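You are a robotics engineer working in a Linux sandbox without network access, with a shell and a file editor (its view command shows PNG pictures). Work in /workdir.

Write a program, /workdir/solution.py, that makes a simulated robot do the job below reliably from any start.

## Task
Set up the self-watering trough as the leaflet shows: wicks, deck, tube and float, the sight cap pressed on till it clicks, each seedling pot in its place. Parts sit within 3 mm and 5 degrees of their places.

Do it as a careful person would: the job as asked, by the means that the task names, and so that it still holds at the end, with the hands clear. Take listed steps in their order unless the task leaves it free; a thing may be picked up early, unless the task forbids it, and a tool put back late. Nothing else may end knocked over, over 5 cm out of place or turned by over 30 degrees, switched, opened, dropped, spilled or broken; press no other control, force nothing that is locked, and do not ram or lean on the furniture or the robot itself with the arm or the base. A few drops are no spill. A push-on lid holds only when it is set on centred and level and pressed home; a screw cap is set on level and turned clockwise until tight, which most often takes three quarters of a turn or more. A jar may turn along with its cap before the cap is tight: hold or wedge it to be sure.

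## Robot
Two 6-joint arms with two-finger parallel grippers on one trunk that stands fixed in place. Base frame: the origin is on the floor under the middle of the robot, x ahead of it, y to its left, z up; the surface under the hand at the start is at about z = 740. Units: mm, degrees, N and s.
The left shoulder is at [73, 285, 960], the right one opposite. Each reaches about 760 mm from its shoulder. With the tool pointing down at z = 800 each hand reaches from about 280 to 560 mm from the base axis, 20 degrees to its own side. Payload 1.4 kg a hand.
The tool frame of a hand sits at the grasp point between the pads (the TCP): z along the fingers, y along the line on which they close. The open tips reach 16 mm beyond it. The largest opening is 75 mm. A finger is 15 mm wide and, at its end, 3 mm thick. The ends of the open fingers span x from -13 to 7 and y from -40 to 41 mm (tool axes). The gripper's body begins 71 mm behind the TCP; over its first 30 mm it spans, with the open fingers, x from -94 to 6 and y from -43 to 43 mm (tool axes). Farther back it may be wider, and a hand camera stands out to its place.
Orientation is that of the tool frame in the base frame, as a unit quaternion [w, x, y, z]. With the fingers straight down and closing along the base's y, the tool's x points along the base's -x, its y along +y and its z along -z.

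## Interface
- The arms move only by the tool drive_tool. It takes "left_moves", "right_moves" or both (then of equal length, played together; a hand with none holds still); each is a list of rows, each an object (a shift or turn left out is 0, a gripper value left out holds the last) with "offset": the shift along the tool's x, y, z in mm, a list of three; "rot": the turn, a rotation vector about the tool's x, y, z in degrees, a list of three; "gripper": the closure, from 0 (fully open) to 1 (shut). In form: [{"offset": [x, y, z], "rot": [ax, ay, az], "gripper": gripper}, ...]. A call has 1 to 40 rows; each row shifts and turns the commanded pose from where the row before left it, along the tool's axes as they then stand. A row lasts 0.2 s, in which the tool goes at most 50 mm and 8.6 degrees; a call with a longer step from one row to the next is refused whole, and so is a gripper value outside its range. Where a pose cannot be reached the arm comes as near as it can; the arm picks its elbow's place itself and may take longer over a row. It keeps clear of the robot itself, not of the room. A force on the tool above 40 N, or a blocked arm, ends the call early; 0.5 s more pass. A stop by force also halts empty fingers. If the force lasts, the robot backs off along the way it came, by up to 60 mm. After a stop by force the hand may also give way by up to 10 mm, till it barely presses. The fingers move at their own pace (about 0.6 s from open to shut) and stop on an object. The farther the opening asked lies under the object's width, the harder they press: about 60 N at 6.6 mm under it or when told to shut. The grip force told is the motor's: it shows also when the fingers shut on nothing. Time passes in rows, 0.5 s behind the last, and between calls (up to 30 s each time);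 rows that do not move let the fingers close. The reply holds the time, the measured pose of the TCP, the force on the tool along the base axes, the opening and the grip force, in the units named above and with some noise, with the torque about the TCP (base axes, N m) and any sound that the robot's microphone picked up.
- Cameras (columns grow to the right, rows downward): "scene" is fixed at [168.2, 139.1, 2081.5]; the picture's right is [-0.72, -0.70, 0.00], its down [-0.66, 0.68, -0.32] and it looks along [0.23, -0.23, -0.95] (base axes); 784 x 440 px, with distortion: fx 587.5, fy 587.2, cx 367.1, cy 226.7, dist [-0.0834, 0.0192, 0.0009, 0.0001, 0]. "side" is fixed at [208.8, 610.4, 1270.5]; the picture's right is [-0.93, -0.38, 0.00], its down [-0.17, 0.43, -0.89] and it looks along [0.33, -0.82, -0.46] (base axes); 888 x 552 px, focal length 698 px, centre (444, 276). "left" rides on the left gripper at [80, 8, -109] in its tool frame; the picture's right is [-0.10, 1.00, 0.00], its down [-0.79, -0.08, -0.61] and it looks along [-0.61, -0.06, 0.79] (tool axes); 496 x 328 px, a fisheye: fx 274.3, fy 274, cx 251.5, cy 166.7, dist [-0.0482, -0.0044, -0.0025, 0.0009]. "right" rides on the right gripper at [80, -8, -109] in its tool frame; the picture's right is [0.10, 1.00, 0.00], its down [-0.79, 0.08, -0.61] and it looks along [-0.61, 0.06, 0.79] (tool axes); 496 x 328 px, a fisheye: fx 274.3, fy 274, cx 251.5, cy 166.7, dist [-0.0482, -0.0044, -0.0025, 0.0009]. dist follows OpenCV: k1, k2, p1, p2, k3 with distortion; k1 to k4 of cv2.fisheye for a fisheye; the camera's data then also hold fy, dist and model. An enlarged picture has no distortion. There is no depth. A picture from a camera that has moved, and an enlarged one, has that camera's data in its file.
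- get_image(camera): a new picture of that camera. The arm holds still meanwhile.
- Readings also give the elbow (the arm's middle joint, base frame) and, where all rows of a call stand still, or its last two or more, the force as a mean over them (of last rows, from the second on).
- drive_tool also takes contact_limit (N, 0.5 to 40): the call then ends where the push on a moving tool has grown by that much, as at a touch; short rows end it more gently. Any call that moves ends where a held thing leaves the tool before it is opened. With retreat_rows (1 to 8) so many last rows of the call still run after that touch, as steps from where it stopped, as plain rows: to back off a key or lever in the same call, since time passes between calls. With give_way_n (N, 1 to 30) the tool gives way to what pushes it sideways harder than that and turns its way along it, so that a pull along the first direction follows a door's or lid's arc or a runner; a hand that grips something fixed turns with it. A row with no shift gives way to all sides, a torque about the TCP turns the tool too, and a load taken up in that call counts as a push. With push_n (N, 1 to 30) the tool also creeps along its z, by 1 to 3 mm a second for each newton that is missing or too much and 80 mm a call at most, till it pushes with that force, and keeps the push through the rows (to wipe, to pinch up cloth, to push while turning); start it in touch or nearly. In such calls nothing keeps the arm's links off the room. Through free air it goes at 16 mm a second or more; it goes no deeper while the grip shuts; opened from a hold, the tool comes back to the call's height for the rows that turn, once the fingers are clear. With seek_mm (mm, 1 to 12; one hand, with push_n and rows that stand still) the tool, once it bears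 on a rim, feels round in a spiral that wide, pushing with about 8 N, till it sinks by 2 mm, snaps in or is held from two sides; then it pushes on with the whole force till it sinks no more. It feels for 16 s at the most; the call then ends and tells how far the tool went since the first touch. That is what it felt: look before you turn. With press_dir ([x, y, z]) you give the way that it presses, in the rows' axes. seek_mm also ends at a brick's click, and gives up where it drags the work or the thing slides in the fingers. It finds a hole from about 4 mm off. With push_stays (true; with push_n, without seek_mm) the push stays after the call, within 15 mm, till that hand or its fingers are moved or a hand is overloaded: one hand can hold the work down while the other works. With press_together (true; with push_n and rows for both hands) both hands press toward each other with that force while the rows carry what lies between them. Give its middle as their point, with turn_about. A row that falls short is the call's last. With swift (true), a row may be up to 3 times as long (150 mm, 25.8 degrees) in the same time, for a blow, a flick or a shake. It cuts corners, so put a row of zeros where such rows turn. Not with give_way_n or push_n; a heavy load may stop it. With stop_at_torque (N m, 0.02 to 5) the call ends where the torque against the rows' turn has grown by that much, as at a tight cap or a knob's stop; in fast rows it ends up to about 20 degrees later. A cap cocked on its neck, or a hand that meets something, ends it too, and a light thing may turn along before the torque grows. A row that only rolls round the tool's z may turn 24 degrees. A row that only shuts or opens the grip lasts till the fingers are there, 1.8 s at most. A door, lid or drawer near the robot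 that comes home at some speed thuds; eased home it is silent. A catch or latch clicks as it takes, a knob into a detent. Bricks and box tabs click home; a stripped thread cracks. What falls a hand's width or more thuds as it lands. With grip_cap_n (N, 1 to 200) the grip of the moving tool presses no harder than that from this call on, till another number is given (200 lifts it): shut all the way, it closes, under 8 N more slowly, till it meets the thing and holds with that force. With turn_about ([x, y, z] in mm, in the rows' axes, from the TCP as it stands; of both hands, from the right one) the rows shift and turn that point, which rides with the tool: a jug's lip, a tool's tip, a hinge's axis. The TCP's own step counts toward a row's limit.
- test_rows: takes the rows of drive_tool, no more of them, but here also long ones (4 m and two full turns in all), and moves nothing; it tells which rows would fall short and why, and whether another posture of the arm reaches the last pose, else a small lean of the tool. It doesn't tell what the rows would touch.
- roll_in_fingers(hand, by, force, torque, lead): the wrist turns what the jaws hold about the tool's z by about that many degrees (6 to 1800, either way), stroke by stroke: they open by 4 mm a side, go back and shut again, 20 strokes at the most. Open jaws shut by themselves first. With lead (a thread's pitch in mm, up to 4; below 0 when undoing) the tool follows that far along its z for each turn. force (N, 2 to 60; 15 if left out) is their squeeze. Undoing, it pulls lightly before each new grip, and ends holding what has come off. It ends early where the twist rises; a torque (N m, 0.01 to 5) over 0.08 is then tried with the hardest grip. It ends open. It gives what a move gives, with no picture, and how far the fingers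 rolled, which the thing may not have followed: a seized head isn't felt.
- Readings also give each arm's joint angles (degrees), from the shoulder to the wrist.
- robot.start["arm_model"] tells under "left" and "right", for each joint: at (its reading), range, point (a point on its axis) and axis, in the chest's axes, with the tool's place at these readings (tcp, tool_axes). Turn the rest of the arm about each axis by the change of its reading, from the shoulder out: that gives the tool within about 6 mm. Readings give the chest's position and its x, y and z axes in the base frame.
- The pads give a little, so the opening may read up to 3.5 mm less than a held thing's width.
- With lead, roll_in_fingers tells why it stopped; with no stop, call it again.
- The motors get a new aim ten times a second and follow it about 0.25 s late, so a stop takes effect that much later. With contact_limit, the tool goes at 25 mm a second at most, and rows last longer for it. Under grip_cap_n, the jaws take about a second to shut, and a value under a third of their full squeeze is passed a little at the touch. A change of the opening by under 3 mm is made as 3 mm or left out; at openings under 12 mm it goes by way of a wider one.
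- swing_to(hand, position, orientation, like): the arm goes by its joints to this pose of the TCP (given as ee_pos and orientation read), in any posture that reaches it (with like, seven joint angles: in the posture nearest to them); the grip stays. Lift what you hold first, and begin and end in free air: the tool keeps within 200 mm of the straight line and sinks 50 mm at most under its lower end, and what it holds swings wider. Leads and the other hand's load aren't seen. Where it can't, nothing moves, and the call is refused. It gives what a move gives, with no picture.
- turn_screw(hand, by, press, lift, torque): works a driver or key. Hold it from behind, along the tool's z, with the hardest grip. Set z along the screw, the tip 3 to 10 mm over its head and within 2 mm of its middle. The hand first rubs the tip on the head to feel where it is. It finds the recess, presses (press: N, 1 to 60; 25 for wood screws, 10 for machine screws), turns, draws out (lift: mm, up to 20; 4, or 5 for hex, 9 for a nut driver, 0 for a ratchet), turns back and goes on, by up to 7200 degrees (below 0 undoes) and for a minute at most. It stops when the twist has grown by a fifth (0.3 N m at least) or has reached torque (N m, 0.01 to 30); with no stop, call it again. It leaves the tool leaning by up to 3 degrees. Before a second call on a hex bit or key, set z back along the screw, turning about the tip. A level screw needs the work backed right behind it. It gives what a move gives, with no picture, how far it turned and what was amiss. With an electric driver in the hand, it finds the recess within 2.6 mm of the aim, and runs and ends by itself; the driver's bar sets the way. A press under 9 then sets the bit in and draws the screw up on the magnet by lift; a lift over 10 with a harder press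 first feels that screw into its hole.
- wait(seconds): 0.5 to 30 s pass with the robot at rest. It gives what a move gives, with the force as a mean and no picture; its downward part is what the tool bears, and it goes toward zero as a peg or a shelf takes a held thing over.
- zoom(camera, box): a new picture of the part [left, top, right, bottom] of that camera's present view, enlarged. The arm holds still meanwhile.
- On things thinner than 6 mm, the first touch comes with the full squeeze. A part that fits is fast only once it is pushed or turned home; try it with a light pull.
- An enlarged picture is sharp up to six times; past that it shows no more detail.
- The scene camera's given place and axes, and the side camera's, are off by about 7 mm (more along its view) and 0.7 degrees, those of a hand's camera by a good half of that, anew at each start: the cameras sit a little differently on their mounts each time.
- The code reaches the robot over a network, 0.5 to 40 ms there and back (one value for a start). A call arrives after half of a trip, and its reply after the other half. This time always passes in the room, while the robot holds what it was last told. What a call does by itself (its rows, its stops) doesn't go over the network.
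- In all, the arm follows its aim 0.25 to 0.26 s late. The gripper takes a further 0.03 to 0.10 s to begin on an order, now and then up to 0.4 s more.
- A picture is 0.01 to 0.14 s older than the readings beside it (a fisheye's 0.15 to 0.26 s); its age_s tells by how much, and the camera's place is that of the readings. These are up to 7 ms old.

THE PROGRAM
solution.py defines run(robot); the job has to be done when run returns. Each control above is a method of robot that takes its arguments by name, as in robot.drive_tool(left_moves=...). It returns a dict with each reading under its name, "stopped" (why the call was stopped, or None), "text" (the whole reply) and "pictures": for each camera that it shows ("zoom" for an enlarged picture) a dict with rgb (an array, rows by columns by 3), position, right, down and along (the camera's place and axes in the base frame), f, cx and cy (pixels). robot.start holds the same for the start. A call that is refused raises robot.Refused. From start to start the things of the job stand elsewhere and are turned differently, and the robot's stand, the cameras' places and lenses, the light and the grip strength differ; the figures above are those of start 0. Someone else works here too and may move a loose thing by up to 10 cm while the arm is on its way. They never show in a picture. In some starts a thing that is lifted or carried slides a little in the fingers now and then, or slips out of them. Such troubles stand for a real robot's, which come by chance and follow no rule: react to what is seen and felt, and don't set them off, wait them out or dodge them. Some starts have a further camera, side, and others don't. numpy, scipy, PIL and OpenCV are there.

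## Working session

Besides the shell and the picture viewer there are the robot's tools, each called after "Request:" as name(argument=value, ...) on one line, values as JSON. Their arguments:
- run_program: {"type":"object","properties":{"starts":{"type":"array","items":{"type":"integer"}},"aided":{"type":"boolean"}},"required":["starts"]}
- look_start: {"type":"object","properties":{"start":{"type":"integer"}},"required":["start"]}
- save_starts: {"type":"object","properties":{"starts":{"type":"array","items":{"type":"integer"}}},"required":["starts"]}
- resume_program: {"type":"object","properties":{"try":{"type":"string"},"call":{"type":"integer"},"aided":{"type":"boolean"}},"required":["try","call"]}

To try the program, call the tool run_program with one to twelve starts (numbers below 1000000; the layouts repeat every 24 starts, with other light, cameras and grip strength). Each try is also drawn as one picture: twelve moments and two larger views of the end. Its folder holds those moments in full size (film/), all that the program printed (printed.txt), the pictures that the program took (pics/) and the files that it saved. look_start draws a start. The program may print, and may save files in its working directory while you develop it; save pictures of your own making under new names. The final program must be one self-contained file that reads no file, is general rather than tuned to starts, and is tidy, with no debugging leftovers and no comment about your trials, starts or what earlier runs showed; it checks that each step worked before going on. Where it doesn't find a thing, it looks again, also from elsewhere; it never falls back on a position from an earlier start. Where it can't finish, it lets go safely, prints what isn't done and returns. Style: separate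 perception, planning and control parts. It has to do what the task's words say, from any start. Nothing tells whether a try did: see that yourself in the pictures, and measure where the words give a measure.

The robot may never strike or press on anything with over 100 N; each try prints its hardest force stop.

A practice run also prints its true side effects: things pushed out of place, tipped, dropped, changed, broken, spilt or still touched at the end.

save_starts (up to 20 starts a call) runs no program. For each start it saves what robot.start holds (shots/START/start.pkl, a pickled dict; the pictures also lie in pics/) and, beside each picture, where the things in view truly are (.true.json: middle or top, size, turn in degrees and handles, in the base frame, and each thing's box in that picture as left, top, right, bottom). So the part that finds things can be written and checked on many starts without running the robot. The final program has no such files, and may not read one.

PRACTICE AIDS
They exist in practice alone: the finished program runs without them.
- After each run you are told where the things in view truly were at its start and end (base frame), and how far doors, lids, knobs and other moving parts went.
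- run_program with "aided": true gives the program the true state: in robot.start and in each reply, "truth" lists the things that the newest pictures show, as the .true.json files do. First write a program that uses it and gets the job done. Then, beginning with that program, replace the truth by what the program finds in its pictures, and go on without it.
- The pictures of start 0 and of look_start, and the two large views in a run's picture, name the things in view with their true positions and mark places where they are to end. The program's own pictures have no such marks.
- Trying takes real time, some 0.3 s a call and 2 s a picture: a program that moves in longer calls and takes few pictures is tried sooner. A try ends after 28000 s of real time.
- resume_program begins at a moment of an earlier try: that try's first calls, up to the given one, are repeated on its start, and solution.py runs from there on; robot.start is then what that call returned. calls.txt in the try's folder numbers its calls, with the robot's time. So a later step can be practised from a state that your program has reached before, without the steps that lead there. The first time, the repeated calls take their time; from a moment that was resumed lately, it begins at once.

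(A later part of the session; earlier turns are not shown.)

```bash
cd /workdir; cat > src/f_plan.py <<'EOF'
# ======================================================================================
# Planning: free space, the hops of a part to its seat, and the arm's ways
# ======================================================================================

FAR = 25.0          # clearances count up to this
HOP_COST = 3.0
FULL_GAP = 75.0


class Room:
    """The obstacles: the table, the known things and the clutter of unknown ones."""

    def __init__(self, things, clutter):
        self.prisms = [p for t in things if t.kind is not LEAFLET for p in t.kind.prisms(t.pose)]
        self.wedges = [hull(apply(t.pose, t.kind.corners())) for t in things if t.kind is LEAFLET]
        self.clutter = clutter

    def distance(self, points, table=True):
        flat = points.reshape(-1, 3)
        d = np.minimum(flat[:, 2] - TABLE if table else np.inf, self.clutter.distance(flat))
        for planes in self.wedges:
            d = np.minimum(d, (flat @ planes[:, :3].T + planes[:, 3]).max(1))
        low = np.flatnonzero(flat[:, 2] < max([p[-1] for p in self.prisms], default=0) + 2 * FAR)
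        x, y, z = flat[low].T.copy()
        for px, py, yaw, a, b, r, top in self.prisms:
            c, s = direction(yaw)[:2]
            k = np.flatnonzero((np.abs(x - px) < a * abs(c) + b * abs(s) + r + 2 * FAR)
                               & (np.abs(y - py) < a * abs(s) + b * abs(c) + r + 2 * FAR) & (z < top + 2 * FAR))
            dx, dy = x[k] - px, y[k] - py
            u, v, up = np.abs(dx * c + dy * s) - a, np.abs(dy * c - dx * s) - b, z[k] - top
            side = np.hypot(np.maximum(u, 0), np.maximum(v, 0)) + np.minimum(np.maximum(u, v), 0) - r
            apart = np.hypot(np.maximum(side, 0), np.maximum(up, 0)) + np.minimum(np.maximum(side, up), 0)
            d[low[k]] = np.minimum(d[low[k]], apart)
        return d.reshape(points.shape[:-1])

    def clearance(self, poses, balls, table=True):
        """How far the balls, carried by each of the poses, keep from everything."""
        points = balls[:, :3] @ poses[..., :3, :3].swapaxes(-1, -2) + poses[..., None, :3, 3]
        return np.minimum((self.distance(points, table) - balls[:, 3]).min(-1), FAR)

    def arm_clearance(self, arm, q, balls):
        """The same for a hand at these joint angles, with the wrist's motor that stands out ahead of it."""
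        poses, points, axes = arm.chain(q)
        motor = self.distance(points[..., 4, :] - 66 * axes[..., 4, :]) - 52
        return np.minimum(self.clearance(poses, balls), motor)


class Site:
    """Where a part is taken or left: its pose, how high it must rise from there, and the fingers' play round it."""

    def __init__(self, pose, rise=30.0, play=6.0, penalty=0.0, seat=None):
        self.pose, self.rise, self.play, self.penalty, self.seat = pose, rise, play, penalty, seat

    def spins(self, kind):
        """The part's poses that look alike here."""
        if not kind.round:
            return self.pose[None]
        if self.pose[2, 2] > 0.7:
            return self.pose @ frame(about(2, np.arange(0, 360, 10) - heading(self.pose[:3, 0])))
        return self.pose @ frame(about(2, heading(self.pose[2, :2]) + np.add.outer((0, 180), (-15, 0, 15)).ravel()))


class Hop:
    """One pick and place: the hand, its grasp, the two sites and the tool's poses there."""

    def __init__(self, hand, grasp, source, target, take, leave):
        self.hand, self.grasp, self.source, self.target, self.take, self.leave = hand, grasp, source, target, take, leave


def opening(grasp, site):
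    return min(grasp.width + 2 * site.play, FULL_GAP)


def hold_costs(room, arm, poses, gap, rise):
    """How awkward each of the tool poses is, from 0 to infinity (blocked or out of reach)."""
    cost = np.full(poses.shape[:-2], np.inf)
    q, slack = arm.solve(poses)
    slack = np.minimum(slack, arm.solve(shifted(poses, np.multiply.outer(rise, UP)))[1])
    ok = (slack > 2.5) & (poses[..., 2, 2] < -0.3)
    if ok.any():
        clear = room.arm_clearance(arm, q[ok], hand_balls(gap))
        awkward = (np.maximum(9 - clear, 0) / 3.5) ** 2 + (np.maximum(9 - slack[ok], 0) / 4) ** 2
        cost[ok] = np.where(clear > 1.2, awkward + (q[ok][:, 4] / 45) ** 2 + (q[ok][:, 5] / 130) ** 2, np.inf)
    return cost


def site_costs(room, options, kind, sites):
    """For each site and each option (hand, grasp): the least cost of holding the part there, and the tool's pose for it."""
    costs, poses = np.full((len(sites), len(options)), np.inf), np.zeros((len(sites), len(options), 4, 4))
    spins = [site.spins(kind) for site in sites]
    for key in {(len(s), site.play) for s, site in zip(spins, sites)}:
        group = [i for i, site in enumerate(sites) if (len(spins[i]), site.play) == key]
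        parts, rise = np.array([spins[i] for i in group]), np.array([[sites[i].rise] for i in group])
        for k, (hand, grasp) in enumerate(options):
            tools = parts @ grasp.pose
            cost = hold_costs(room, hand.arm, tools, opening(grasp, sites[group[0]]), rise)
            cost += (np.arcsin(np.clip(tools[..., 2, 1], -1, 1)) / (15 * DEG)) ** 2
            best = np.arange(len(group)), cost.argmin(1)
            costs[group, k], poses[group, k] = cost[best] + grasp.penalty / 2, tools[best]
    return costs + np.array([site.penalty for site in sites]).reshape(-1, 1), poses


def resting_sites(room, kind, lying, nearest):
    """Free places on the table, not nearer to the robot than x = `nearest`, where a part can wait."""
    spots = np.array([(x, y, TABLE) for x in np.arange(nearest, 620, 25) for y in range(-600, 601, 25)], float)
    spots = spots[room.clutter.on_table(spots[:, None] + ring_points(35, 0, n=8)).all(1)]
    turns = [np.eye(3)] if kind.round else about(2, np.arange(0, 360, 15))
    if lying:
        turns = about(2, np.arange(0, 360, 30)) @ about(1, 90)
    sites = []
    for R in turns:
        poses = frame(R, spots + lying * (UP * kind.radius - R[:, 2] * kind.height / 2))
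        footprint = apply(frame(R), kind.corners()) + poses[:, None, :3, 3]
        clear = room.clearance(poses, kind.balls(), table=False) * room.clutter.on_table(footprint).all(1)
        chosen = []
        for i in np.argsort(-clear, kind="stable"):
            if clear[i] > (20 if kind.round else 10) and all(np.abs(spots[i] - spots[j]).max() > (70 if lying else 45) for j in chosen):
                chosen.append(i)
        sites += [Site(poses[i], penalty=((FAR - clear[i]) / 12) ** 2) for i in chosen]
    return sites


def sources_of(thing):
    """The thing's site; one that lies, and whose ends are alike, counts both ways round."""
    poses = [thing.pose] + [thing.kind.turned_round(thing.pose)] * int(thing.kind.reversible and thing.lying)
    return [Site(pose, play=play, penalty=(7 - play) / 3) for pose in poses for play in (7.0, 4.0)]


def best_route(room, options, kind, sources, targets, stops=()):
    """The cheapest hops from a source to a target, by way of up to three of the stops: (cost, hops)."""
    sites = [*sources, *stops, *targets]
    costs, poses = site_costs(room, options, kind, sites)
    total = np.r_[np.zeros(len(sources)), np.full(len(sites) - len(sources), np.inf)]
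    routes, best = [[] for _ in sites], (np.inf, [])
    for _ in range(4 if stops else 1):
        taking = total[:, None] + costs
        taking[len(sites) - len(targets):] = np.inf
        origin = taking.argmin(0)
        leaving = taking.min(0) + costs + HOP_COST
        total, option = leaving.min(1), leaving.argmin(1)
        routes = [routes[origin[k]] + [Hop(*options[k], sites[origin[k]], sites[i], poses[origin[k], k], poses[i, k])]
                  for i, k in enumerate(option)]
        end = len(sites) - len(targets) + total[-len(targets):].argmin()
        if total[end] < best[0]:
            best = total[end], routes[end]
    return best


class Planner:
    """Decides what to move next so that a part gets to its seat."""

    GOOD = 2 * HOP_COST + 2

    def __init__(self, bench, hands):
        self.bench, self.hands = bench, hands

    def room(self, *without):
        return Room(self.bench.standing(without), self.bench.clutter)

    def options(self, kind):
        return list(itertools.product(self.hands, kind.grasps))

    def stops(self, room, thing):
        nearest = self.bench.clutter.front + 45
        lying = resting_sites(room, thing.kind, True, nearest) if thing.lying else []
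        return lying + (resting_sites(room, thing.kind, False, nearest) if thing.kind is not FLOAT or thing.lying else [])

    def route(self, thing, targets, *without, direct=False):
        room, options = self.room(thing, *without), self.options(thing.kind)
        cost, hops = best_route(room, options, thing.kind, sources_of(thing), targets)
        if cost > self.GOOD and not direct:
            cost, hops = best_route(room, options, thing.kind, sources_of(thing), targets, self.stops(room, thing))
        return cost, hops

    def next_hop(self, things, targets):
        """Which of the things (or what is in its way) to move, and how: (thing, hop), or None."""
        thing = min(things, key=lambda t: self.route(t, targets, direct=True)[0]) if len(things) > 1 else things[0]
        cost, hops = self.route(thing, targets)
        if cost > self.GOOD + HOP_COST:
            movable = [t for t in self.bench.standing([thing]) if t.state == "loose" and t.kind.grasps and t.kind is not FLOAT]
            free_cost, free_hops = self.route(thing, targets, *movable)
            blockers = [t for t in movable if self._margin([t], free_hops) < 6]
            if blockers and free_cost + 1.5 * HOP_COST * len(blockers) < cost:
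                cost_away, blocker, away = min((self._clearing(t, thing, free_hops) for t in blockers), key=lambda r: r[0])
                if free_cost + cost_away < cost:
                    return blocker, away[0]
        return (thing, hops[0]) if hops else None

    def _margin(self, things, hops):
        """How far the hands keep from the things at the ends of the hops."""
        room = Room(things, self.bench.clutter)
        return min([room.clearance(pose, hand_balls(opening(hop.grasp, site)), table=False)
                    for hop in hops for pose, site in ((hop.take, hop.source), (hop.leave, hop.target))], default=FAR)

    def _clearing(self, blocker, thing, hops):
        """The cheapest way to set a blocker aside: (cost, blocker, hops)."""
        room = self.room(blocker)
        busy = np.vstack([apply(pose, [(0, 0, 0), (85, 0, -116), (-50, 0, -76)]) for hop in hops for pose in (hop.take, hop.leave)]
                         + [apply(self.bench.trough.pose, [(x, 0, 0) for x in (-100, 0, 100)])])
        sites = resting_sites(room, blocker.kind, blocker.lying, self.bench.clutter.front + 45)
        for site in sites:
            apart = np.linalg.norm((busy - site.pose[:3, 3])[:, :2], axis=1).min()
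            site.penalty += (max(170 - apart, 0) / 40) ** 2 + (np.linalg.norm(site.pose[:3, 3] - blocker.middle) / 300) ** 2
        cost, away = best_route(room, self.options(blocker.kind), blocker.kind, sources_of(blocker), sites) if sites else (np.inf, [])
        return cost, blocker, away
EOF
python3 - <<'EOF'
s=open('/workdir/src/e_survey.py').read()
s=s.replace("        heaps[:int(front)] = self.table[:int(front)] = False\n","        heaps[:int(front)] = self.table[:int(front)] = False\n        self.front = self.origin[0] + self.CELL * front\n")
open('/workdir/src/e_survey.py','w').write(s)
s=open('/workdir/src/h_hand.py').read()
s=s.replace("FULL_GAP = 75.0\n\n\n","")
open('/workdir/src/h_hand.py','w').write(s)
EOF
cat > dev/pl.py <<'EOF'
from sv4 import *
class H:
    def __init__(s,arm,side): s.arm=arm; s.side=side
def world(s):
    R=pickle.load(open(f'/workdir/cache/sv{s}.pkl','rb')); B=Bench(); C=Clutter.__new__(Clutter); C.__dict__=R['clutter']; C.origin=C.origin-R['off']*(1,1,0); B.clutter=C
    C.front=C.origin[0]+6*C.table.any(1).argmax()
    for t,(st,T) in zip(B.things,R['poses']): t.state=st; t.local=shifted(T,-R['off']*(1,1,0))
    st=pickle.load(open(f'/workdir/shots/{s}/start.pkl','rb'))
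    return B,[H(Arm(st['arm_model'][x],np.array(st['chest position'])),x) for x in('left','right')]
def seat(B,x,z,rise,play,drops=((0,0),)):
    return [Site(B.trough.pose@frame(None,(x,0,z+d)),rise-d,play,p,seat=(x,z)) for d,p in drops]
def tl(T): return int(round(np.arctan2(T[2,0],-T[2,2])/DEG*-1))
if __name__=='__main__':
  for s in map(int,sys.argv[1:]):
    t0=time.time(); B,hands=world(s); Pn=Planner(B,hands); out=[]
    def do(things,targets):
        for n in range(6):
            r=Pn.next_hop(things,targets)
            if not r: out.append(things[0].kind.name.upper()+'-FAIL'); things[0].state='seated'; things[0].local=targets[0].pose; return things[0],targets[0]
            t,h=r; room=Pn.room(t)
            c=[float(room.arm_clearance(h.hand.arm,h.hand.arm.solve(T)[0],hand_balls(opening(h.grasp,si)))) for T,si in((h.take,h.source),(h.leave,h.target))]
            out.append(('' if h.target.seat else '~')+f"{t.kind.name[:4]}{'L' if h.hand.side=='left' else ''}:{tl(h.leave)}"+(f'({c[0]:.0f},{c[1]:.0f})' if min(c)<5 else '')+(f'^{h.target.pose[2,3]-TABLE-h.target.seat[1]:.0f}' if h.target.penalty and h.target.seat else ''))
            t.local=h.target.pose
            if h.target.seat: t.state='seated'; t.local=B.trough.pose@frame(None,(h.target.seat[0],0,h.target.seat[1])); return t,h.target
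        out.append('LOOP'); return things[0],targets[0]
    w=list(B.wicks); xs=list(WICK_SEATS)
    for i in range(3):
        t,si=do(w,[a for x in xs for a in seat(B,x,FLOOR,62,2.5,((0,0),(4,1),(7,3)))]); w.remove(t); xs.remove(si.seat[0])
    do([B.deck],seat(B,0,LEDGE,22,5))
    do([B.tube],seat(B,98,FLOOR,62,4,((0,0),(4,1))))
    do([B.float],seat(B,98,FLOOR,80,4,((0,0),(8,0.5))))
    do([B.cap],seat(B,98,FLOOR+60,38,4))
    for c in('yellow','pink','blue'): do([B.pots[c]],seat(B,POT_SEATS[c],24,46,3,((0,0),(5,1))))
    print(s,' '.join(out),f'[{time.time()-t0:.0f}]',flush=True)
EOF
cd dev; python3 pl.py 0 1
```

```text
0 wick:29 wick:29 wick:29 deck:22 tube:22^4 floa:22^8 ~sigh:0 ~sighL:20 sigh:-70(7,3) yell:22^5 pink:22(25,5) blue:22^5 [6]
1 wick:29 wick:29 WICK-FAIL ~deckL:8 deck:15 tube:22^4 floa:15^8 sigh:55 yell:15 pink:35^5 blue:22^5 [5]
```

```bash
cd /workdir; python3 - <<'EOF'
s=open('src/b_parts.py').read()
a=s.index('def side_grasps'); b=s.index('def end_grasp')
s=s[:a]+'''def side_grasps(height, width, tilts, best=20, penalty=0.0, azimuths=(0,)):
    return [Grasp(tool_rotation(azimuth, tilt), height, width, penalty + ((abs(tilt) - best) / 25) ** 2)
            for azimuth in azimuths for tilt in tilts]


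'''+s[b:]
a=s.index('CAP = Kind('); b=s.index('POTS = {')
s=s[:a]+'''CAP = Kind("sight cap", cap_shape(0.74), side_grasps(28, 26.5, UPRIGHT + (60, 65, 70), 35) + end_grasp(50, 2)
           + side_grasps(38, 26.5, (45, 50, 55), 35, 0.5) + side_grasps(28, 26.5, (90, 105, 120, -75, -90, -105, -120), 90, 0.5),
           steps=[(15, 50)], squeeze=35, two_ended=True, far_shape=cap_shape(3.4))
'''+s[b:]
s=s.replace("STEEP = (60, 65, 70, 90, 110, -90, -70)\n","")
s=s.replace("side_grasps(22, 14, UPRIGHT) + side_grasps(27, 14, UPRIGHT[4:], penalty=0.5)","side_grasps(22, 14, UPRIGHT) + side_grasps(28, 14, UPRIGHT, penalty=0.7)")
open('src/b_parts.py','w').write(s)
EOF
cd dev; export OMP_NUM_THREADS=1 OPENBLAS_NUM_THREADS=1; python3 pl.py 0 1 2 3 4 5 6 7 8 9 10 11 > /tmp/o1 2>&1 & python3 pl.py 12 13 14 15 16 17 18 19 20 21 22 23 > /tmp/o2 2>&1; wait; cat /tmp/o1 /tmp/o2
```

```text
0 wick:22 wick:22 wick:15 deck:22 tube:22^4 floa:22^8 ~sigh:0 sigh:55 yell:22^5 pink:22(25,5) blue:22^5 [5]
1 wick:22 wick:22 wick:22(4,10) ~deckL:8 deck:15 tube:22^4 floa:15^8 sigh:55 yell:15 pink:35^5 blue:22^5 [4]
2 wick:22 wick:29 ~wickL:22 wick:35^4 ~deckL:29 deck:29 tube:40^4 floa:45^8 ~sigh:15 sighL:55 yell:35^5 pink:29^5 blue:35^5 [6]
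3 wick:22 wick:22 wick:15 ~deckL:22 deck:15 tube:22^4 floa:15^8 ~sigh:15 sigh:60 yell:15 pink:15 blue:15 [6]
4 wick:29 wickL:29 wick:29 deckL:45 tube:29^4 floa:15^8 sigh:65 yell:22^5 pink:40^5 blue:15 [3]
5 wick:22 wick:29 wick:15 deck:29 tube:22^4 floaL:22^8 sigh:65 yell:15 pink:8 blue:22^5 [3]
6 wickL:35^4 wickL:40^4 wickL:45(10,4)^7 ~deckL:40 deckL:35 tubeL:35^4 floaL:35^8 ~sighL:15 sighL:60 yellL:50(25,4)^5 pinkL:55(25,2)^5 BLUE POT-FAIL [7]
7 wick:29 wick:35 wick:40(9,4)^4 ~deckL:8 deck:35 tube:29^4 floa:29^8 ~sigh:15 sigh:60 yell:50(25,5)^5 ~pink:22 pinkL:50^5 blue:55(25,2)^5 [6]
8 wick:40^4 wick:45(10,5)^7 ~wick:22 wickL:45(19,4)^7 ~deckL:0 deck:45 tube:40^4 floa:45^8 sigh:65 ~yell:22 yellL:55^5 ~pink:22 pinkL:45^5 BLUE POT-FAIL [8]
9 wick:22 wick:22 wick:22 ~deckL:8 deck:15 tube:22^4 floa:15^8 ~sigh:0(3,9) sighL:55 yell:22^5 pink:8 blue:22^5 [7]
10 wick:35 wick:29 ~wickL:40 wick:40^4 ~deckL:15 deck:40(7,2) tube:35^4 floa:35^8 SIGHT CAP-FAIL yell:45(25,5)^5 pink:55(25,4)^5 BLUE POT-FAIL [8]
11 wick:22 wick:35 ~wickL:22 wick:22 ~deckL:15 deck:15 tube:22^4 floa:29^8 sigh:70(5,9) yell:8 pink:8 blue:22^5 [5]
12 wick:22 wick:22 wick:29 deck:35 tube:22^4 floa:8^8 ~sigh:0 sighL:55 yell:15 pink:22(25,5) blue:35(19,4) [6]
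13 wick:22 wick:40 ~wick:22 wickL:35 deckL:29(3,24) tube:22^4 floa:15^8 sighL:65 yell:35^5 ~pink:22 pinkL:45^5 blue:22(25,5) [4]
14 wick:22 wick:22 wick:29 ~deckL:15 deck:22 tube:22^4 floa:22^8 ~sigh:15 sigh:60 yell:22^5 pinkL:55^5 blue:22^5 [6]
15 wick:22 wick:22 wickL:40^4 ~deckL:8 deck:29 tube:22^4 floa:22^8 ~sigh:15 sigh:55 yell:29^5 pinkL:45^5 blue:22 [5]
16 wick:22 wick:22 wick:22 deck:20 tube:22^4 floa:15^8 sigh:65 yell:15 pink:15 blue:15 [3]
17 wick:22 wick:29 wick:40^4 ~deckL:15 deck:35 tube:22^4 floa:22^8 sigh:70(5,9) yell:29^5 ~pink:22 pinkL:40^5 blue:22 [4]
18 wick:29 wick:29 wick:22 ~deckL:15 deck:22 tube:29^4 floa:35^8 ~sigh:0 sigh:55 yell:35^5 pink:40^5 blue:35^5 [4]
19 wick:40^4 wick:40^4 wick:40^4 ~deckL:22 deck:45 tube:50^4 floa:50^8 sighL:65 yell:50(22,4) ~blue:22 pink:55^5 blue:55(25,1) [4]
20 wick:35 wick:40(18,2)^4 wick:45(7,3)^4 ~deckL:8 deck:35 tube:35^4 floa:40^8 sigh:55 yell:55(10,4) pinkL:55(25,4)^5 BLUE POT-FAIL [6]
21 wick:22 wick:29 wick:35 ~deckL:15 deck:29 tube:40^4 floa:22^8 SIGHT CAP-FAIL yell:35^5 pinkL:40^5 blue:29(25,5)^5 [6]
22 wick:22 wick:22 wick:29 deck:10 tube:22^4 floa:8^8 ~sigh:0 sigh:55 yell:35^5 pink:8 blue:15 [5]
23 wick:22 wick:22 WICK-FAIL ~deckL:22 deck:22 tube:29^4 floa:29^8 sigh:70 yell:22^5 pink:35^5 blue:29^5 [5]
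```

```bash
cd /workdir; python3 - <<'EOF'
s=open('src/b_parts.py').read()
s=s.replace("(90, 105, 120, -75, -90, -105, -120), 90, 0.5)","(90, 105, 120, 130, 140, -45, -60, -75, -90, -105, -120), 90, 0.5)")
open('src/b_parts.py','w').write(s)
s=open('src/f_plan.py').read()
s=s.replace("np.add.outer((0, 180), (-15, 0, 15)).ravel()","np.arange(0, 360, 12)")
s=s.replace("ok = (slack > 2.5) & (poses[..., 2, 2] < -0.3)","roll = np.arcsin(np.clip(poses[..., 2, 1], -1, 1)) / DEG\n    ok = (slack > 2.5) & (poses[..., 2, 2] < -0.3) & (np.abs(roll) < 30)")
s=s.replace("awkward = (np.maximum(9 - clear, 0) / 3.5) ** 2 + (np.maximum(9 - slack[ok], 0) / 4) ** 2","awkward = (np.maximum(9 - clear, 0) / 3.5) ** 2 + (np.maximum(9 - slack[ok], 0) / 4) ** 2 + (roll[ok] / 15) ** 2")
s=s.replace("            cost += (np.arcsin(np.clip(tools[..., 2, 1], -1, 1)) / (15 * DEG)) ** 2\n","")
open('src/f_plan.py','w').write(s)
s=open('dev/pl.py').read()
s=s.replace("24,46,3,((0,0),(5,1))","24,40,2.5,((0,0),(5,0.7),(10,1.5),(17,3))")
open('dev/pl.py','w').write(s)
EOF
cd dev; python3 pl.py 6 7 8 10 19 20 21; cat > /tmp/t.py <<'EOF'
import sys; sys.path.insert(0,'/workdir/dev')
from pl import *
B,hands=world(23); w=max(B.wicks,key=lambda t:t.pose[0,3]); print(w.pose[:3,3],B.trough.pose[:3,3],heading(B.trough.pose[:3,0]),B.leaflet.pose[:3,3],heading(B.leaflet.pose[:3,0]))
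Pn=Planner(B,hands); room=Pn.room(w); si=sources_of(w)[1]
for g in WICK.grasps[10:]:
    T=si.spins(WICK)@g.pose; q,sl=hands[1].arm.solve(T); ok=sl>2
    if ok.any():
        c=room.arm_clearance(hands[1].arm,q[ok],hand_balls(22)); print(tl(T[0]),c.max(),sl[ok][c.argmax()],heading(-T[ok][c.argmax()][:3,0]))
EOF
python3 /tmp/t.py
```

```text
6 wickL:35^4 wickL:40^4 wickL:45(10,4)^7 ~deckL:40 deckL:35 tubeL:35^4 floaL:35^8 ~sighL:15 sighL:60 yellL:50^10 pinkL:50(25,3)^10 blueL:35(25,3)^17 [7]
7 wick:29 wick:35 wick:40(9,4)^4 ~deckL:8 deck:35 tube:29^4 floa:29^8 ~sigh:15 sigh:60 yell:50^10 ~pink:22 pinkL:50^5 blue:29^17 [6]
8 wick:40^4 wick:45(10,5)^7 ~wick:22 wickL:45(19,4)^7 ~deckL:0 deck:45 tube:40^4 floa:45^8 sigh:65 yell:50^17 ~pink:22 pinkL:45^5 blue:40(25,2)^10 [7]
10 wick:35 wick:29 ~wickL:40 wick:40^4 ~deckL:15 deck:40(7,2) tube:35^4 floa:35^8 SIGHT CAP-FAIL yell:45^10 pink:55^10 blue:35(25,2)^10 [8]
19 wick:40^4 wick:40^4 wick:40^4 ~deckL:22 deck:45 tube:50^4 floa:50^8 sighL:65 yell:50(22,4) pink:40(25,2)^10 blue:50(25,3)^10 [4]
20 wick:35 wick:40(18,2)^4 wick:45(7,3)^4 ~deckL:8 deck:35 tube:35^4 floa:40^8 sigh:55 yell:50^10 pink:50(25,3)^10 blue:35(25,2)^10 [5]
21 wick:22 wick:29 wick:35 ~deckL:15 deck:29 tube:40^4 floa:22^8 SIGHT CAP-FAIL yell:29^5 pinkL:40^5 blue:22^10 [8]
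[ 653.01 -140.75  739.96] [ 578.   -163.    740.03] 94.0089575061201 [ 746.22 -125.07  740.  ] -88.6640985704541
35 1.0104871980984111 10.713186948412272 0.005898202902441707
40 -1.7131804396527455 16.58843034621654 -9.995374609863257
45 -2.519837198492376 32.10609359806361 20.013397626655486
50 -2.092730976189425 33.52345150615386 -9.993429822558966
55 -3.1133832577186524 46.351507601004755 0.012032464407487368
```

```bash
cd /workdir/dev; cat > /tmp/t.py <<'EOF'
import sys; sys.path.insert(0,'/workdir/dev')
from pl import *
for s in (10,21):
  B,hands=world(s); w=B.cap; print(w.middle,heading(w.pose[:3,2]),B.trough.pose[:3,3],heading(B.trough.pose[:3,0]),B.leaflet.pose[:3,3],heading(B.leaflet.pose[:3,0]))
  Pn=Planner(B,hands); room=Pn.room(w,B.tube,*B.wicks); si=sources_of(w)[1]
  for g in CAP.grasps:
    T=si.spins(CAP)@g.pose; q,sl=hands[1].arm.solve(T); ok=(sl>0)&(T[:,2,2]<-.3)
    if ok.any():
        c=room.arm_clearance(hands[1].arm,q[ok],hand_balls(g.width+8)); k=c.argmax(); print(tl(g.pose),g.width,'clear %.1f slack %.1f'%(c.max(),sl[ok][k]),tl(T[ok][k]),T[ok][k][2,1].round(2), Room([],B.clutter).arm_clearance(hands[1].arm,q[ok][k],hand_balls(g.width+8)).round(1))
EOF
python3 /tmp/t.py
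```

```text
[ 712.52 -317.05  754.9 ] -93.5024392203205 [ 622.   -101.    739.91] 119.6843806446652 [781.45 -78.76 740.1 ] -100.08690907537718
50 26.5 clear -31.2 slack 3.3 -42 0.87 -31.2
55 26.5 clear -20.5 slack 0.6 -36 0.74 -20.5
60 26.5 clear -13.9 slack 7.1 -31 0.74 -13.9
65 26.5 clear -7.3 slack 13.0 -26 0.74 -7.3
70 26.5 clear -2.8 slack 1.8 -21 0.59 -2.8
50 26.5 clear -31.3 slack 1.9 -42 0.87 -31.3
55 26.5 clear -26.3 slack 9.3 -37 0.87 -26.3
90 26.5 clear -1.7 slack 13.8 -1 0.59 -1.7
105 26.5 clear -2.7 slack 15.2 14 0.59 -2.7
120 26.5 clear -3.5 slack 9.5 29 0.59 -3.5
130 26.5 clear -11.3 slack 18.7 38 0.87 -6.6
140 26.5 clear -22.1 slack 7.6 49 0.74 -5.7
-45 26.5 clear -3.8 slack 1.8 46 -0.59 -3.8
-60 26.5 clear -3.6 slack 12.4 31 -0.59 -3.6
-75 26.5 clear -2.9 slack 15.8 16 -0.59 -2.9
-90 26.5 clear -5.4 slack 30.9 1 -0.74 -4.0
-105 26.5 clear -13.1 slack 2.4 -14 -0.59 -2.5
-120 26.5 clear -21.6 slack 2.0 -29 -0.74 -10.7
[ 665.94 -256.6   755.47] -118.98226337627187 [ 588.   -140.    739.84] -90.49617335719203 [ 750.84 -180.76  740.03] -93.26286660671789
22 26.5 clear -61.7 slack 3.7 -68 0.59 -61.7
29 26.5 clear -49.0 slack 2.4 -61 0.41 -49.0
35 26.5 clear -32.7 slack 1.5 -55 0.21 -32.7
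40 26.5 clear -15.0 slack 1.2 -50 0.0 -15.0
45 26.5 clear -5.3 slack 2.4 -45 0.0 -5.3
50 26.5 clear -3.9 slack 3.1 -40 0.0 4.6
55 26.5 clear -3.7 slack 4.0 -35 0.21 3.7
60 26.5 clear -3.3 slack 0.5 -30 0.0 7.8
65 26.5 clear -3.6 slack 3.2 -25 0.21 4.0
70 26.5 clear -3.3 slack 2.5 -20 0.21 4.2
45 26.5 clear -5.3 slack 3.7 -45 0.0 -5.3
50 26.5 clear -3.2 slack 4.3 -40 0.0 4.6
55 26.5 clear -1.2 slack 4.5 -35 0.0 7.7
90 26.5 clear -17.1 slack 1.3 0 0.74 -3.3
-45 26.5 clear -4.0 slack 0.4 45 -0.0 6.8
-60 26.5 clear -4.2 slack 7.9 30 -0.21 3.2
-75 26.5 clear -4.2 slack 12.0 15 -0.41 0.6
-90 26.5 clear -12.6 slack 8.8 0 -0.59 -1.1
-105 26.5 clear -27.4 slack 7.6 -15 -0.87 -5.3
```

```bash
cd /workdir/dev; cat > /tmp/t.py <<'EOF'
import sys; sys.path.insert(0,'/workdir/dev')
from pl import *
for s in (10,21):
  B,hands=world(s); w=B.cap
  Pn=Planner(B,hands); room=Pn.room(w,B.tube,*B.wicks); res=[]
  spins=w.pose@frame(about(2,heading(w.pose[2,:2])+np.arange(0,360,4)))
  G=[(h,t,side_grasps(h,26.5,(t,))[0]) for h in (18,28,38,42,45) for t in list(range(30,150,5))+list(range(-150,-30,5))]+[(0,0,Grasp(about(0,a),25,50,0)) for a in (90,-90)]
  for h,t,g in G:
    T=spins@g.pose; q,sl=hands[1].arm.solve(T); ok=(sl>2.5)&(T[:,2,2]<-.3)
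    if ok.any():
        c=room.arm_clearance(hands[1].arm,q[ok],hand_balls(g.width+8)); k=c.argmax(); res.append((c[k].round(1),h,t,sl[ok][k].round(1),tl(T[ok][k]),T[ok][k][2,1].round(2)))
  for r in sorted(res,reverse=True)[:8]: print(*r)
  print()
EOF
python3 /tmp/t.py
```

```text
-0.7 18 90 6.7 -1 0.53
-0.8 28 90 6.5 -1 0.53
-1.0 42 90 6.1 -1 0.53
-1.0 42 -90 5.8 1 -0.53
-1.0 38 90 6.2 -1 0.53
-1.0 18 95 7.6 4 0.53
-1.0 18 85 5.1 -6 0.53
-1.1 45 90 6.0 -1 0.53

-1.0 42 60 2.5 -30 0.0
-1.1 45 -40 7.3 50 -0.0
-1.2 38 55 4.5 -35 0.0
-1.4 45 50 5.1 -40 0.0
-1.6 45 -45 10.2 45 -0.07
-2.0 42 -40 13.6 50 -0.07
-2.2 45 -65 6.8 25 -0.21
-2.3 42 -45 2.7 45 -0.0
```

```bash
cd /workdir; python3 - <<'EOF'
s=open('src/b_parts.py').read()
s=s.replace("return [Grasp(about(0, 90), length / 2, length, penalty)]","return [Grasp(about(0, turn), length / 2, length, penalty) for turn in (90, -90)]").replace("end_grasp(","end_grasps(")
s=s.replace("side_grasps(28, 14, UPRIGHT, penalty=0.7)","side_grasps(28, 14, UPRIGHT, penalty=0.7)\n            + side_grasps(31, 14, UPRIGHT[4:], penalty=3)")
open('src/b_parts.py','w').write(s)
s=open('src/f_plan.py').read()
s=s.replace("cost[ok] = np.where(clear > 1.2, awkward + (q[ok][:, 4] / 45) ** 2 + (q[ok][:, 5] / 130) ** 2, np.inf)",
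"awkward += 8 * np.maximum(1.5 - clear, 0) + (q[ok][:, 4] / 45) ** 2 + (q[ok][:, 5] / 130) ** 2\n        cost[ok] = np.where(clear > -3, awkward, np.inf)")
a=s.index('class Planner:')
s=s[:a]+'''def climb(arm, q, level, pull):
    """Joint angles on a straight way up to a height, drawn back by `pull` or as far as the arm's reach needs."""
    pose = arm.pose(q)
    inward = unit((arm.base - pose[:3, 3]) * (1, 1, 0))
    for back in range(pull, pull + 160, 10):
        shift = max(level - pose[2, 3], 0) * UP + back * inward
        path, slack = arm.solve(shifted(pose, np.outer(np.linspace(0, 1, 2 + int(np.linalg.norm(shift) / 20)), shift)))
        if slack.min() > min(slack[0], 3) - 0.5:
            return path
    return q[None]


def find_way(room, arm, start, goal, balls):
    """Joint angles from start to goal: the lowest way that keeps clear, or else the one that keeps clearest."""
    ways = []
    for level, pull in ((0, 0), (860, 0), (900, 0), (940, 0), (980, 0), (940, 60), (1000, 60), (1050, 140)):
        up, down = climb(arm, start, level, pull), climb(arm, goal, level, pull)[::-1]
        across = np.linspace(up[-1], down[0], 2 + int(np.abs(up[-1] - down[0]).max() / 3))
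        path = np.vstack([up, across, down])
        clear, tips = room.arm_clearance(arm, path, balls), arm.pose(path)[:, :3, 3]
        along = np.r_[0, np.cumsum(np.linalg.norm(np.diff(tips, axis=0), axis=1))]
        wanted = np.minimum(FAR - 1, np.minimum(clear[0] + 0.2 * along, clear[-1] + 0.2 * (along[-1] - along)) - 2)
        ways.append((min((clear - wanted).min(), 0), path))
    return max(ways, key=lambda way: way[0])[1]


def hover_pose(room, arm, pose, rise, balls):
    """A pose above a grasp from which the hand's camera sees the part: a tilted hand also stands back."""
    back = -pose[:3, 2] * (1, 1, 0) * (pose[2, 0] < 0)
    poses = shifted(pose, np.array([up * UP + share * rise * back for up in (rise, rise + 25, 30) for share in (0.9, 0.5, 0)]))
    q, slack = arm.solve(poses)
    worth = np.minimum(room.arm_clearance(arm, q, balls), 12) - 100 * (slack < 1) - 0.5 * np.arange(len(poses))
    return poses[worth.argmax()]


def viewpoint(room, arm, point, distance):
    """A tool pose from which the hand's camera sees the point from about this distance, as steeply as it can."""
    azimuth = heading(point - arm.base)
    R = np.array([tool_rotation(azimuth, tilt) for tilt in range(0, 60, 5) for _ in range(3)])
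    sight = R @ unit((-0.45, 0, 1)) * distance * np.resize((1, 1.2, 1.45), (len(R), 1))
    poses = frame(R, point - sight - R @ (80, 0, -109))
    q, slack = arm.solve(poses)
    good = np.flatnonzero((slack > 3) & (room.arm_clearance(arm, q, hand_balls(FULL_GAP)) >= FAR))
    return poses[good[0]] if len(good) else None


'''+s[a:]
s=s.replace('''    def _margin(self''','''    def placing(self, thing, hand, sites):
        """The best of the sites for a part as it sits in the hand, and the tool's pose there; None if there is none."""
        grasp = Grasp(np.eye(3), 0, hand.gap, 0)
        grasp.pose = inv(thing.local)
        costs, poses = site_costs(self.room(), [(hand, grasp)], thing.kind, sites)
        return (sites[costs.argmin()], poses[costs.argmin(), 0]) if np.isfinite(costs).any() else None

    def _margin(self''')
open('src/f_plan.py','w').write(s)
EOF
cd dev; python3 pl.py 10 21 23 1; cat /workdir/runs/011_start0/calls.txt | head -12 | cut -c1-250; ls /workdir/runs/011_start0 /workdir/runs/011_start0/pics | head -30; python3 -c "
import cv2,glob
for f in sorted(glob.glob('/workdir/runs/011_start0/pics/*.png'))[:14]: print(f[-20:],cv2.imread(f).shape)"
```

```text
10 wick:35 wick:29 ~wickL:40 wick:40^4 ~deckL:15 deck:40(7,2) tube:35^4 floa:35^8 ~blue:22 ~sigh:6 sigh:55 yell:45^10 pink:55^10 blue:35(11,2)^10 [14]
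21 wick:22 wick:29 wick:35 ~deckL:15 deck:29 tube:40^4 floa:22^8 sigh:55(-1,9) yell:29^5 pinkL:40^5 blue:22^10 [8]
23 wick:22 wick:22 wick:35(3,5) ~deckL:22 deck:22 tube:29^4 floa:29^8 sigh:70 yell:22^5 pink:35^5 blue:29^5 [4]
1 wick:22 wick:22 wick:22(4,10) ~deckL:8 deck:15 tube:22^4 floa:15^8 sigh:55 yell:22^5 pink:35^5 blue:22^5 [4]
1 0.9 s drive_tool
2 1.0 s zoom
3 2.0 s drive_tool
4 2.0 s zoom
5 3.0 s drive_tool
6 3.0 s zoom
7 4.0 s drive_tool
8 4.1 s zoom
9 6.2 s drive_tool
10 7.2 s drive_tool
11 7.2 s zoom
12 9.5 s drive_tool
/workdir/runs/011_start0:
calls.txt
data.pkl
film
film.png
out.txt
pics
printed.txt
solution.py

/workdir/runs/011_start0/pics:
000_left.json
000_left.png
000_right.json
000_right.png
000_scene.json
000_scene.png
000_side.json
000_side.png
002_zoom.json
002_zoom.png
004_zoom.json
004_zoom.png
006_zoom.json
006_zoom.png
008_zoom.json
008_zoom.png
012_zoom.json
012_zoom.png
015_zoom.json
t0/pics/000_left.png (328, 496, 3)
0/pics/000_right.png (328, 496, 3)
0/pics/000_scene.png (440, 784, 3)
t0/pics/000_side.png (552, 888, 3)
t0/pics/002_zoom.png (496, 496, 3)
t0/pics/004_zoom.png (496, 496, 3)
t0/pics/006_zoom.png (496, 496, 3)
t0/pics/008_zoom.png (496, 496, 3)
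t0/pics/012_zoom.png (496, 496, 3)
t0/pics/015_zoom.png (496, 496, 3)
t0/pics/018_zoom.png (496, 496, 3)
t0/pics/021_zoom.png (496, 496, 3)
t0/pics/026_zoom.png (496, 496, 3)
t0/pics/030_zoom.png (496, 496, 3)
```

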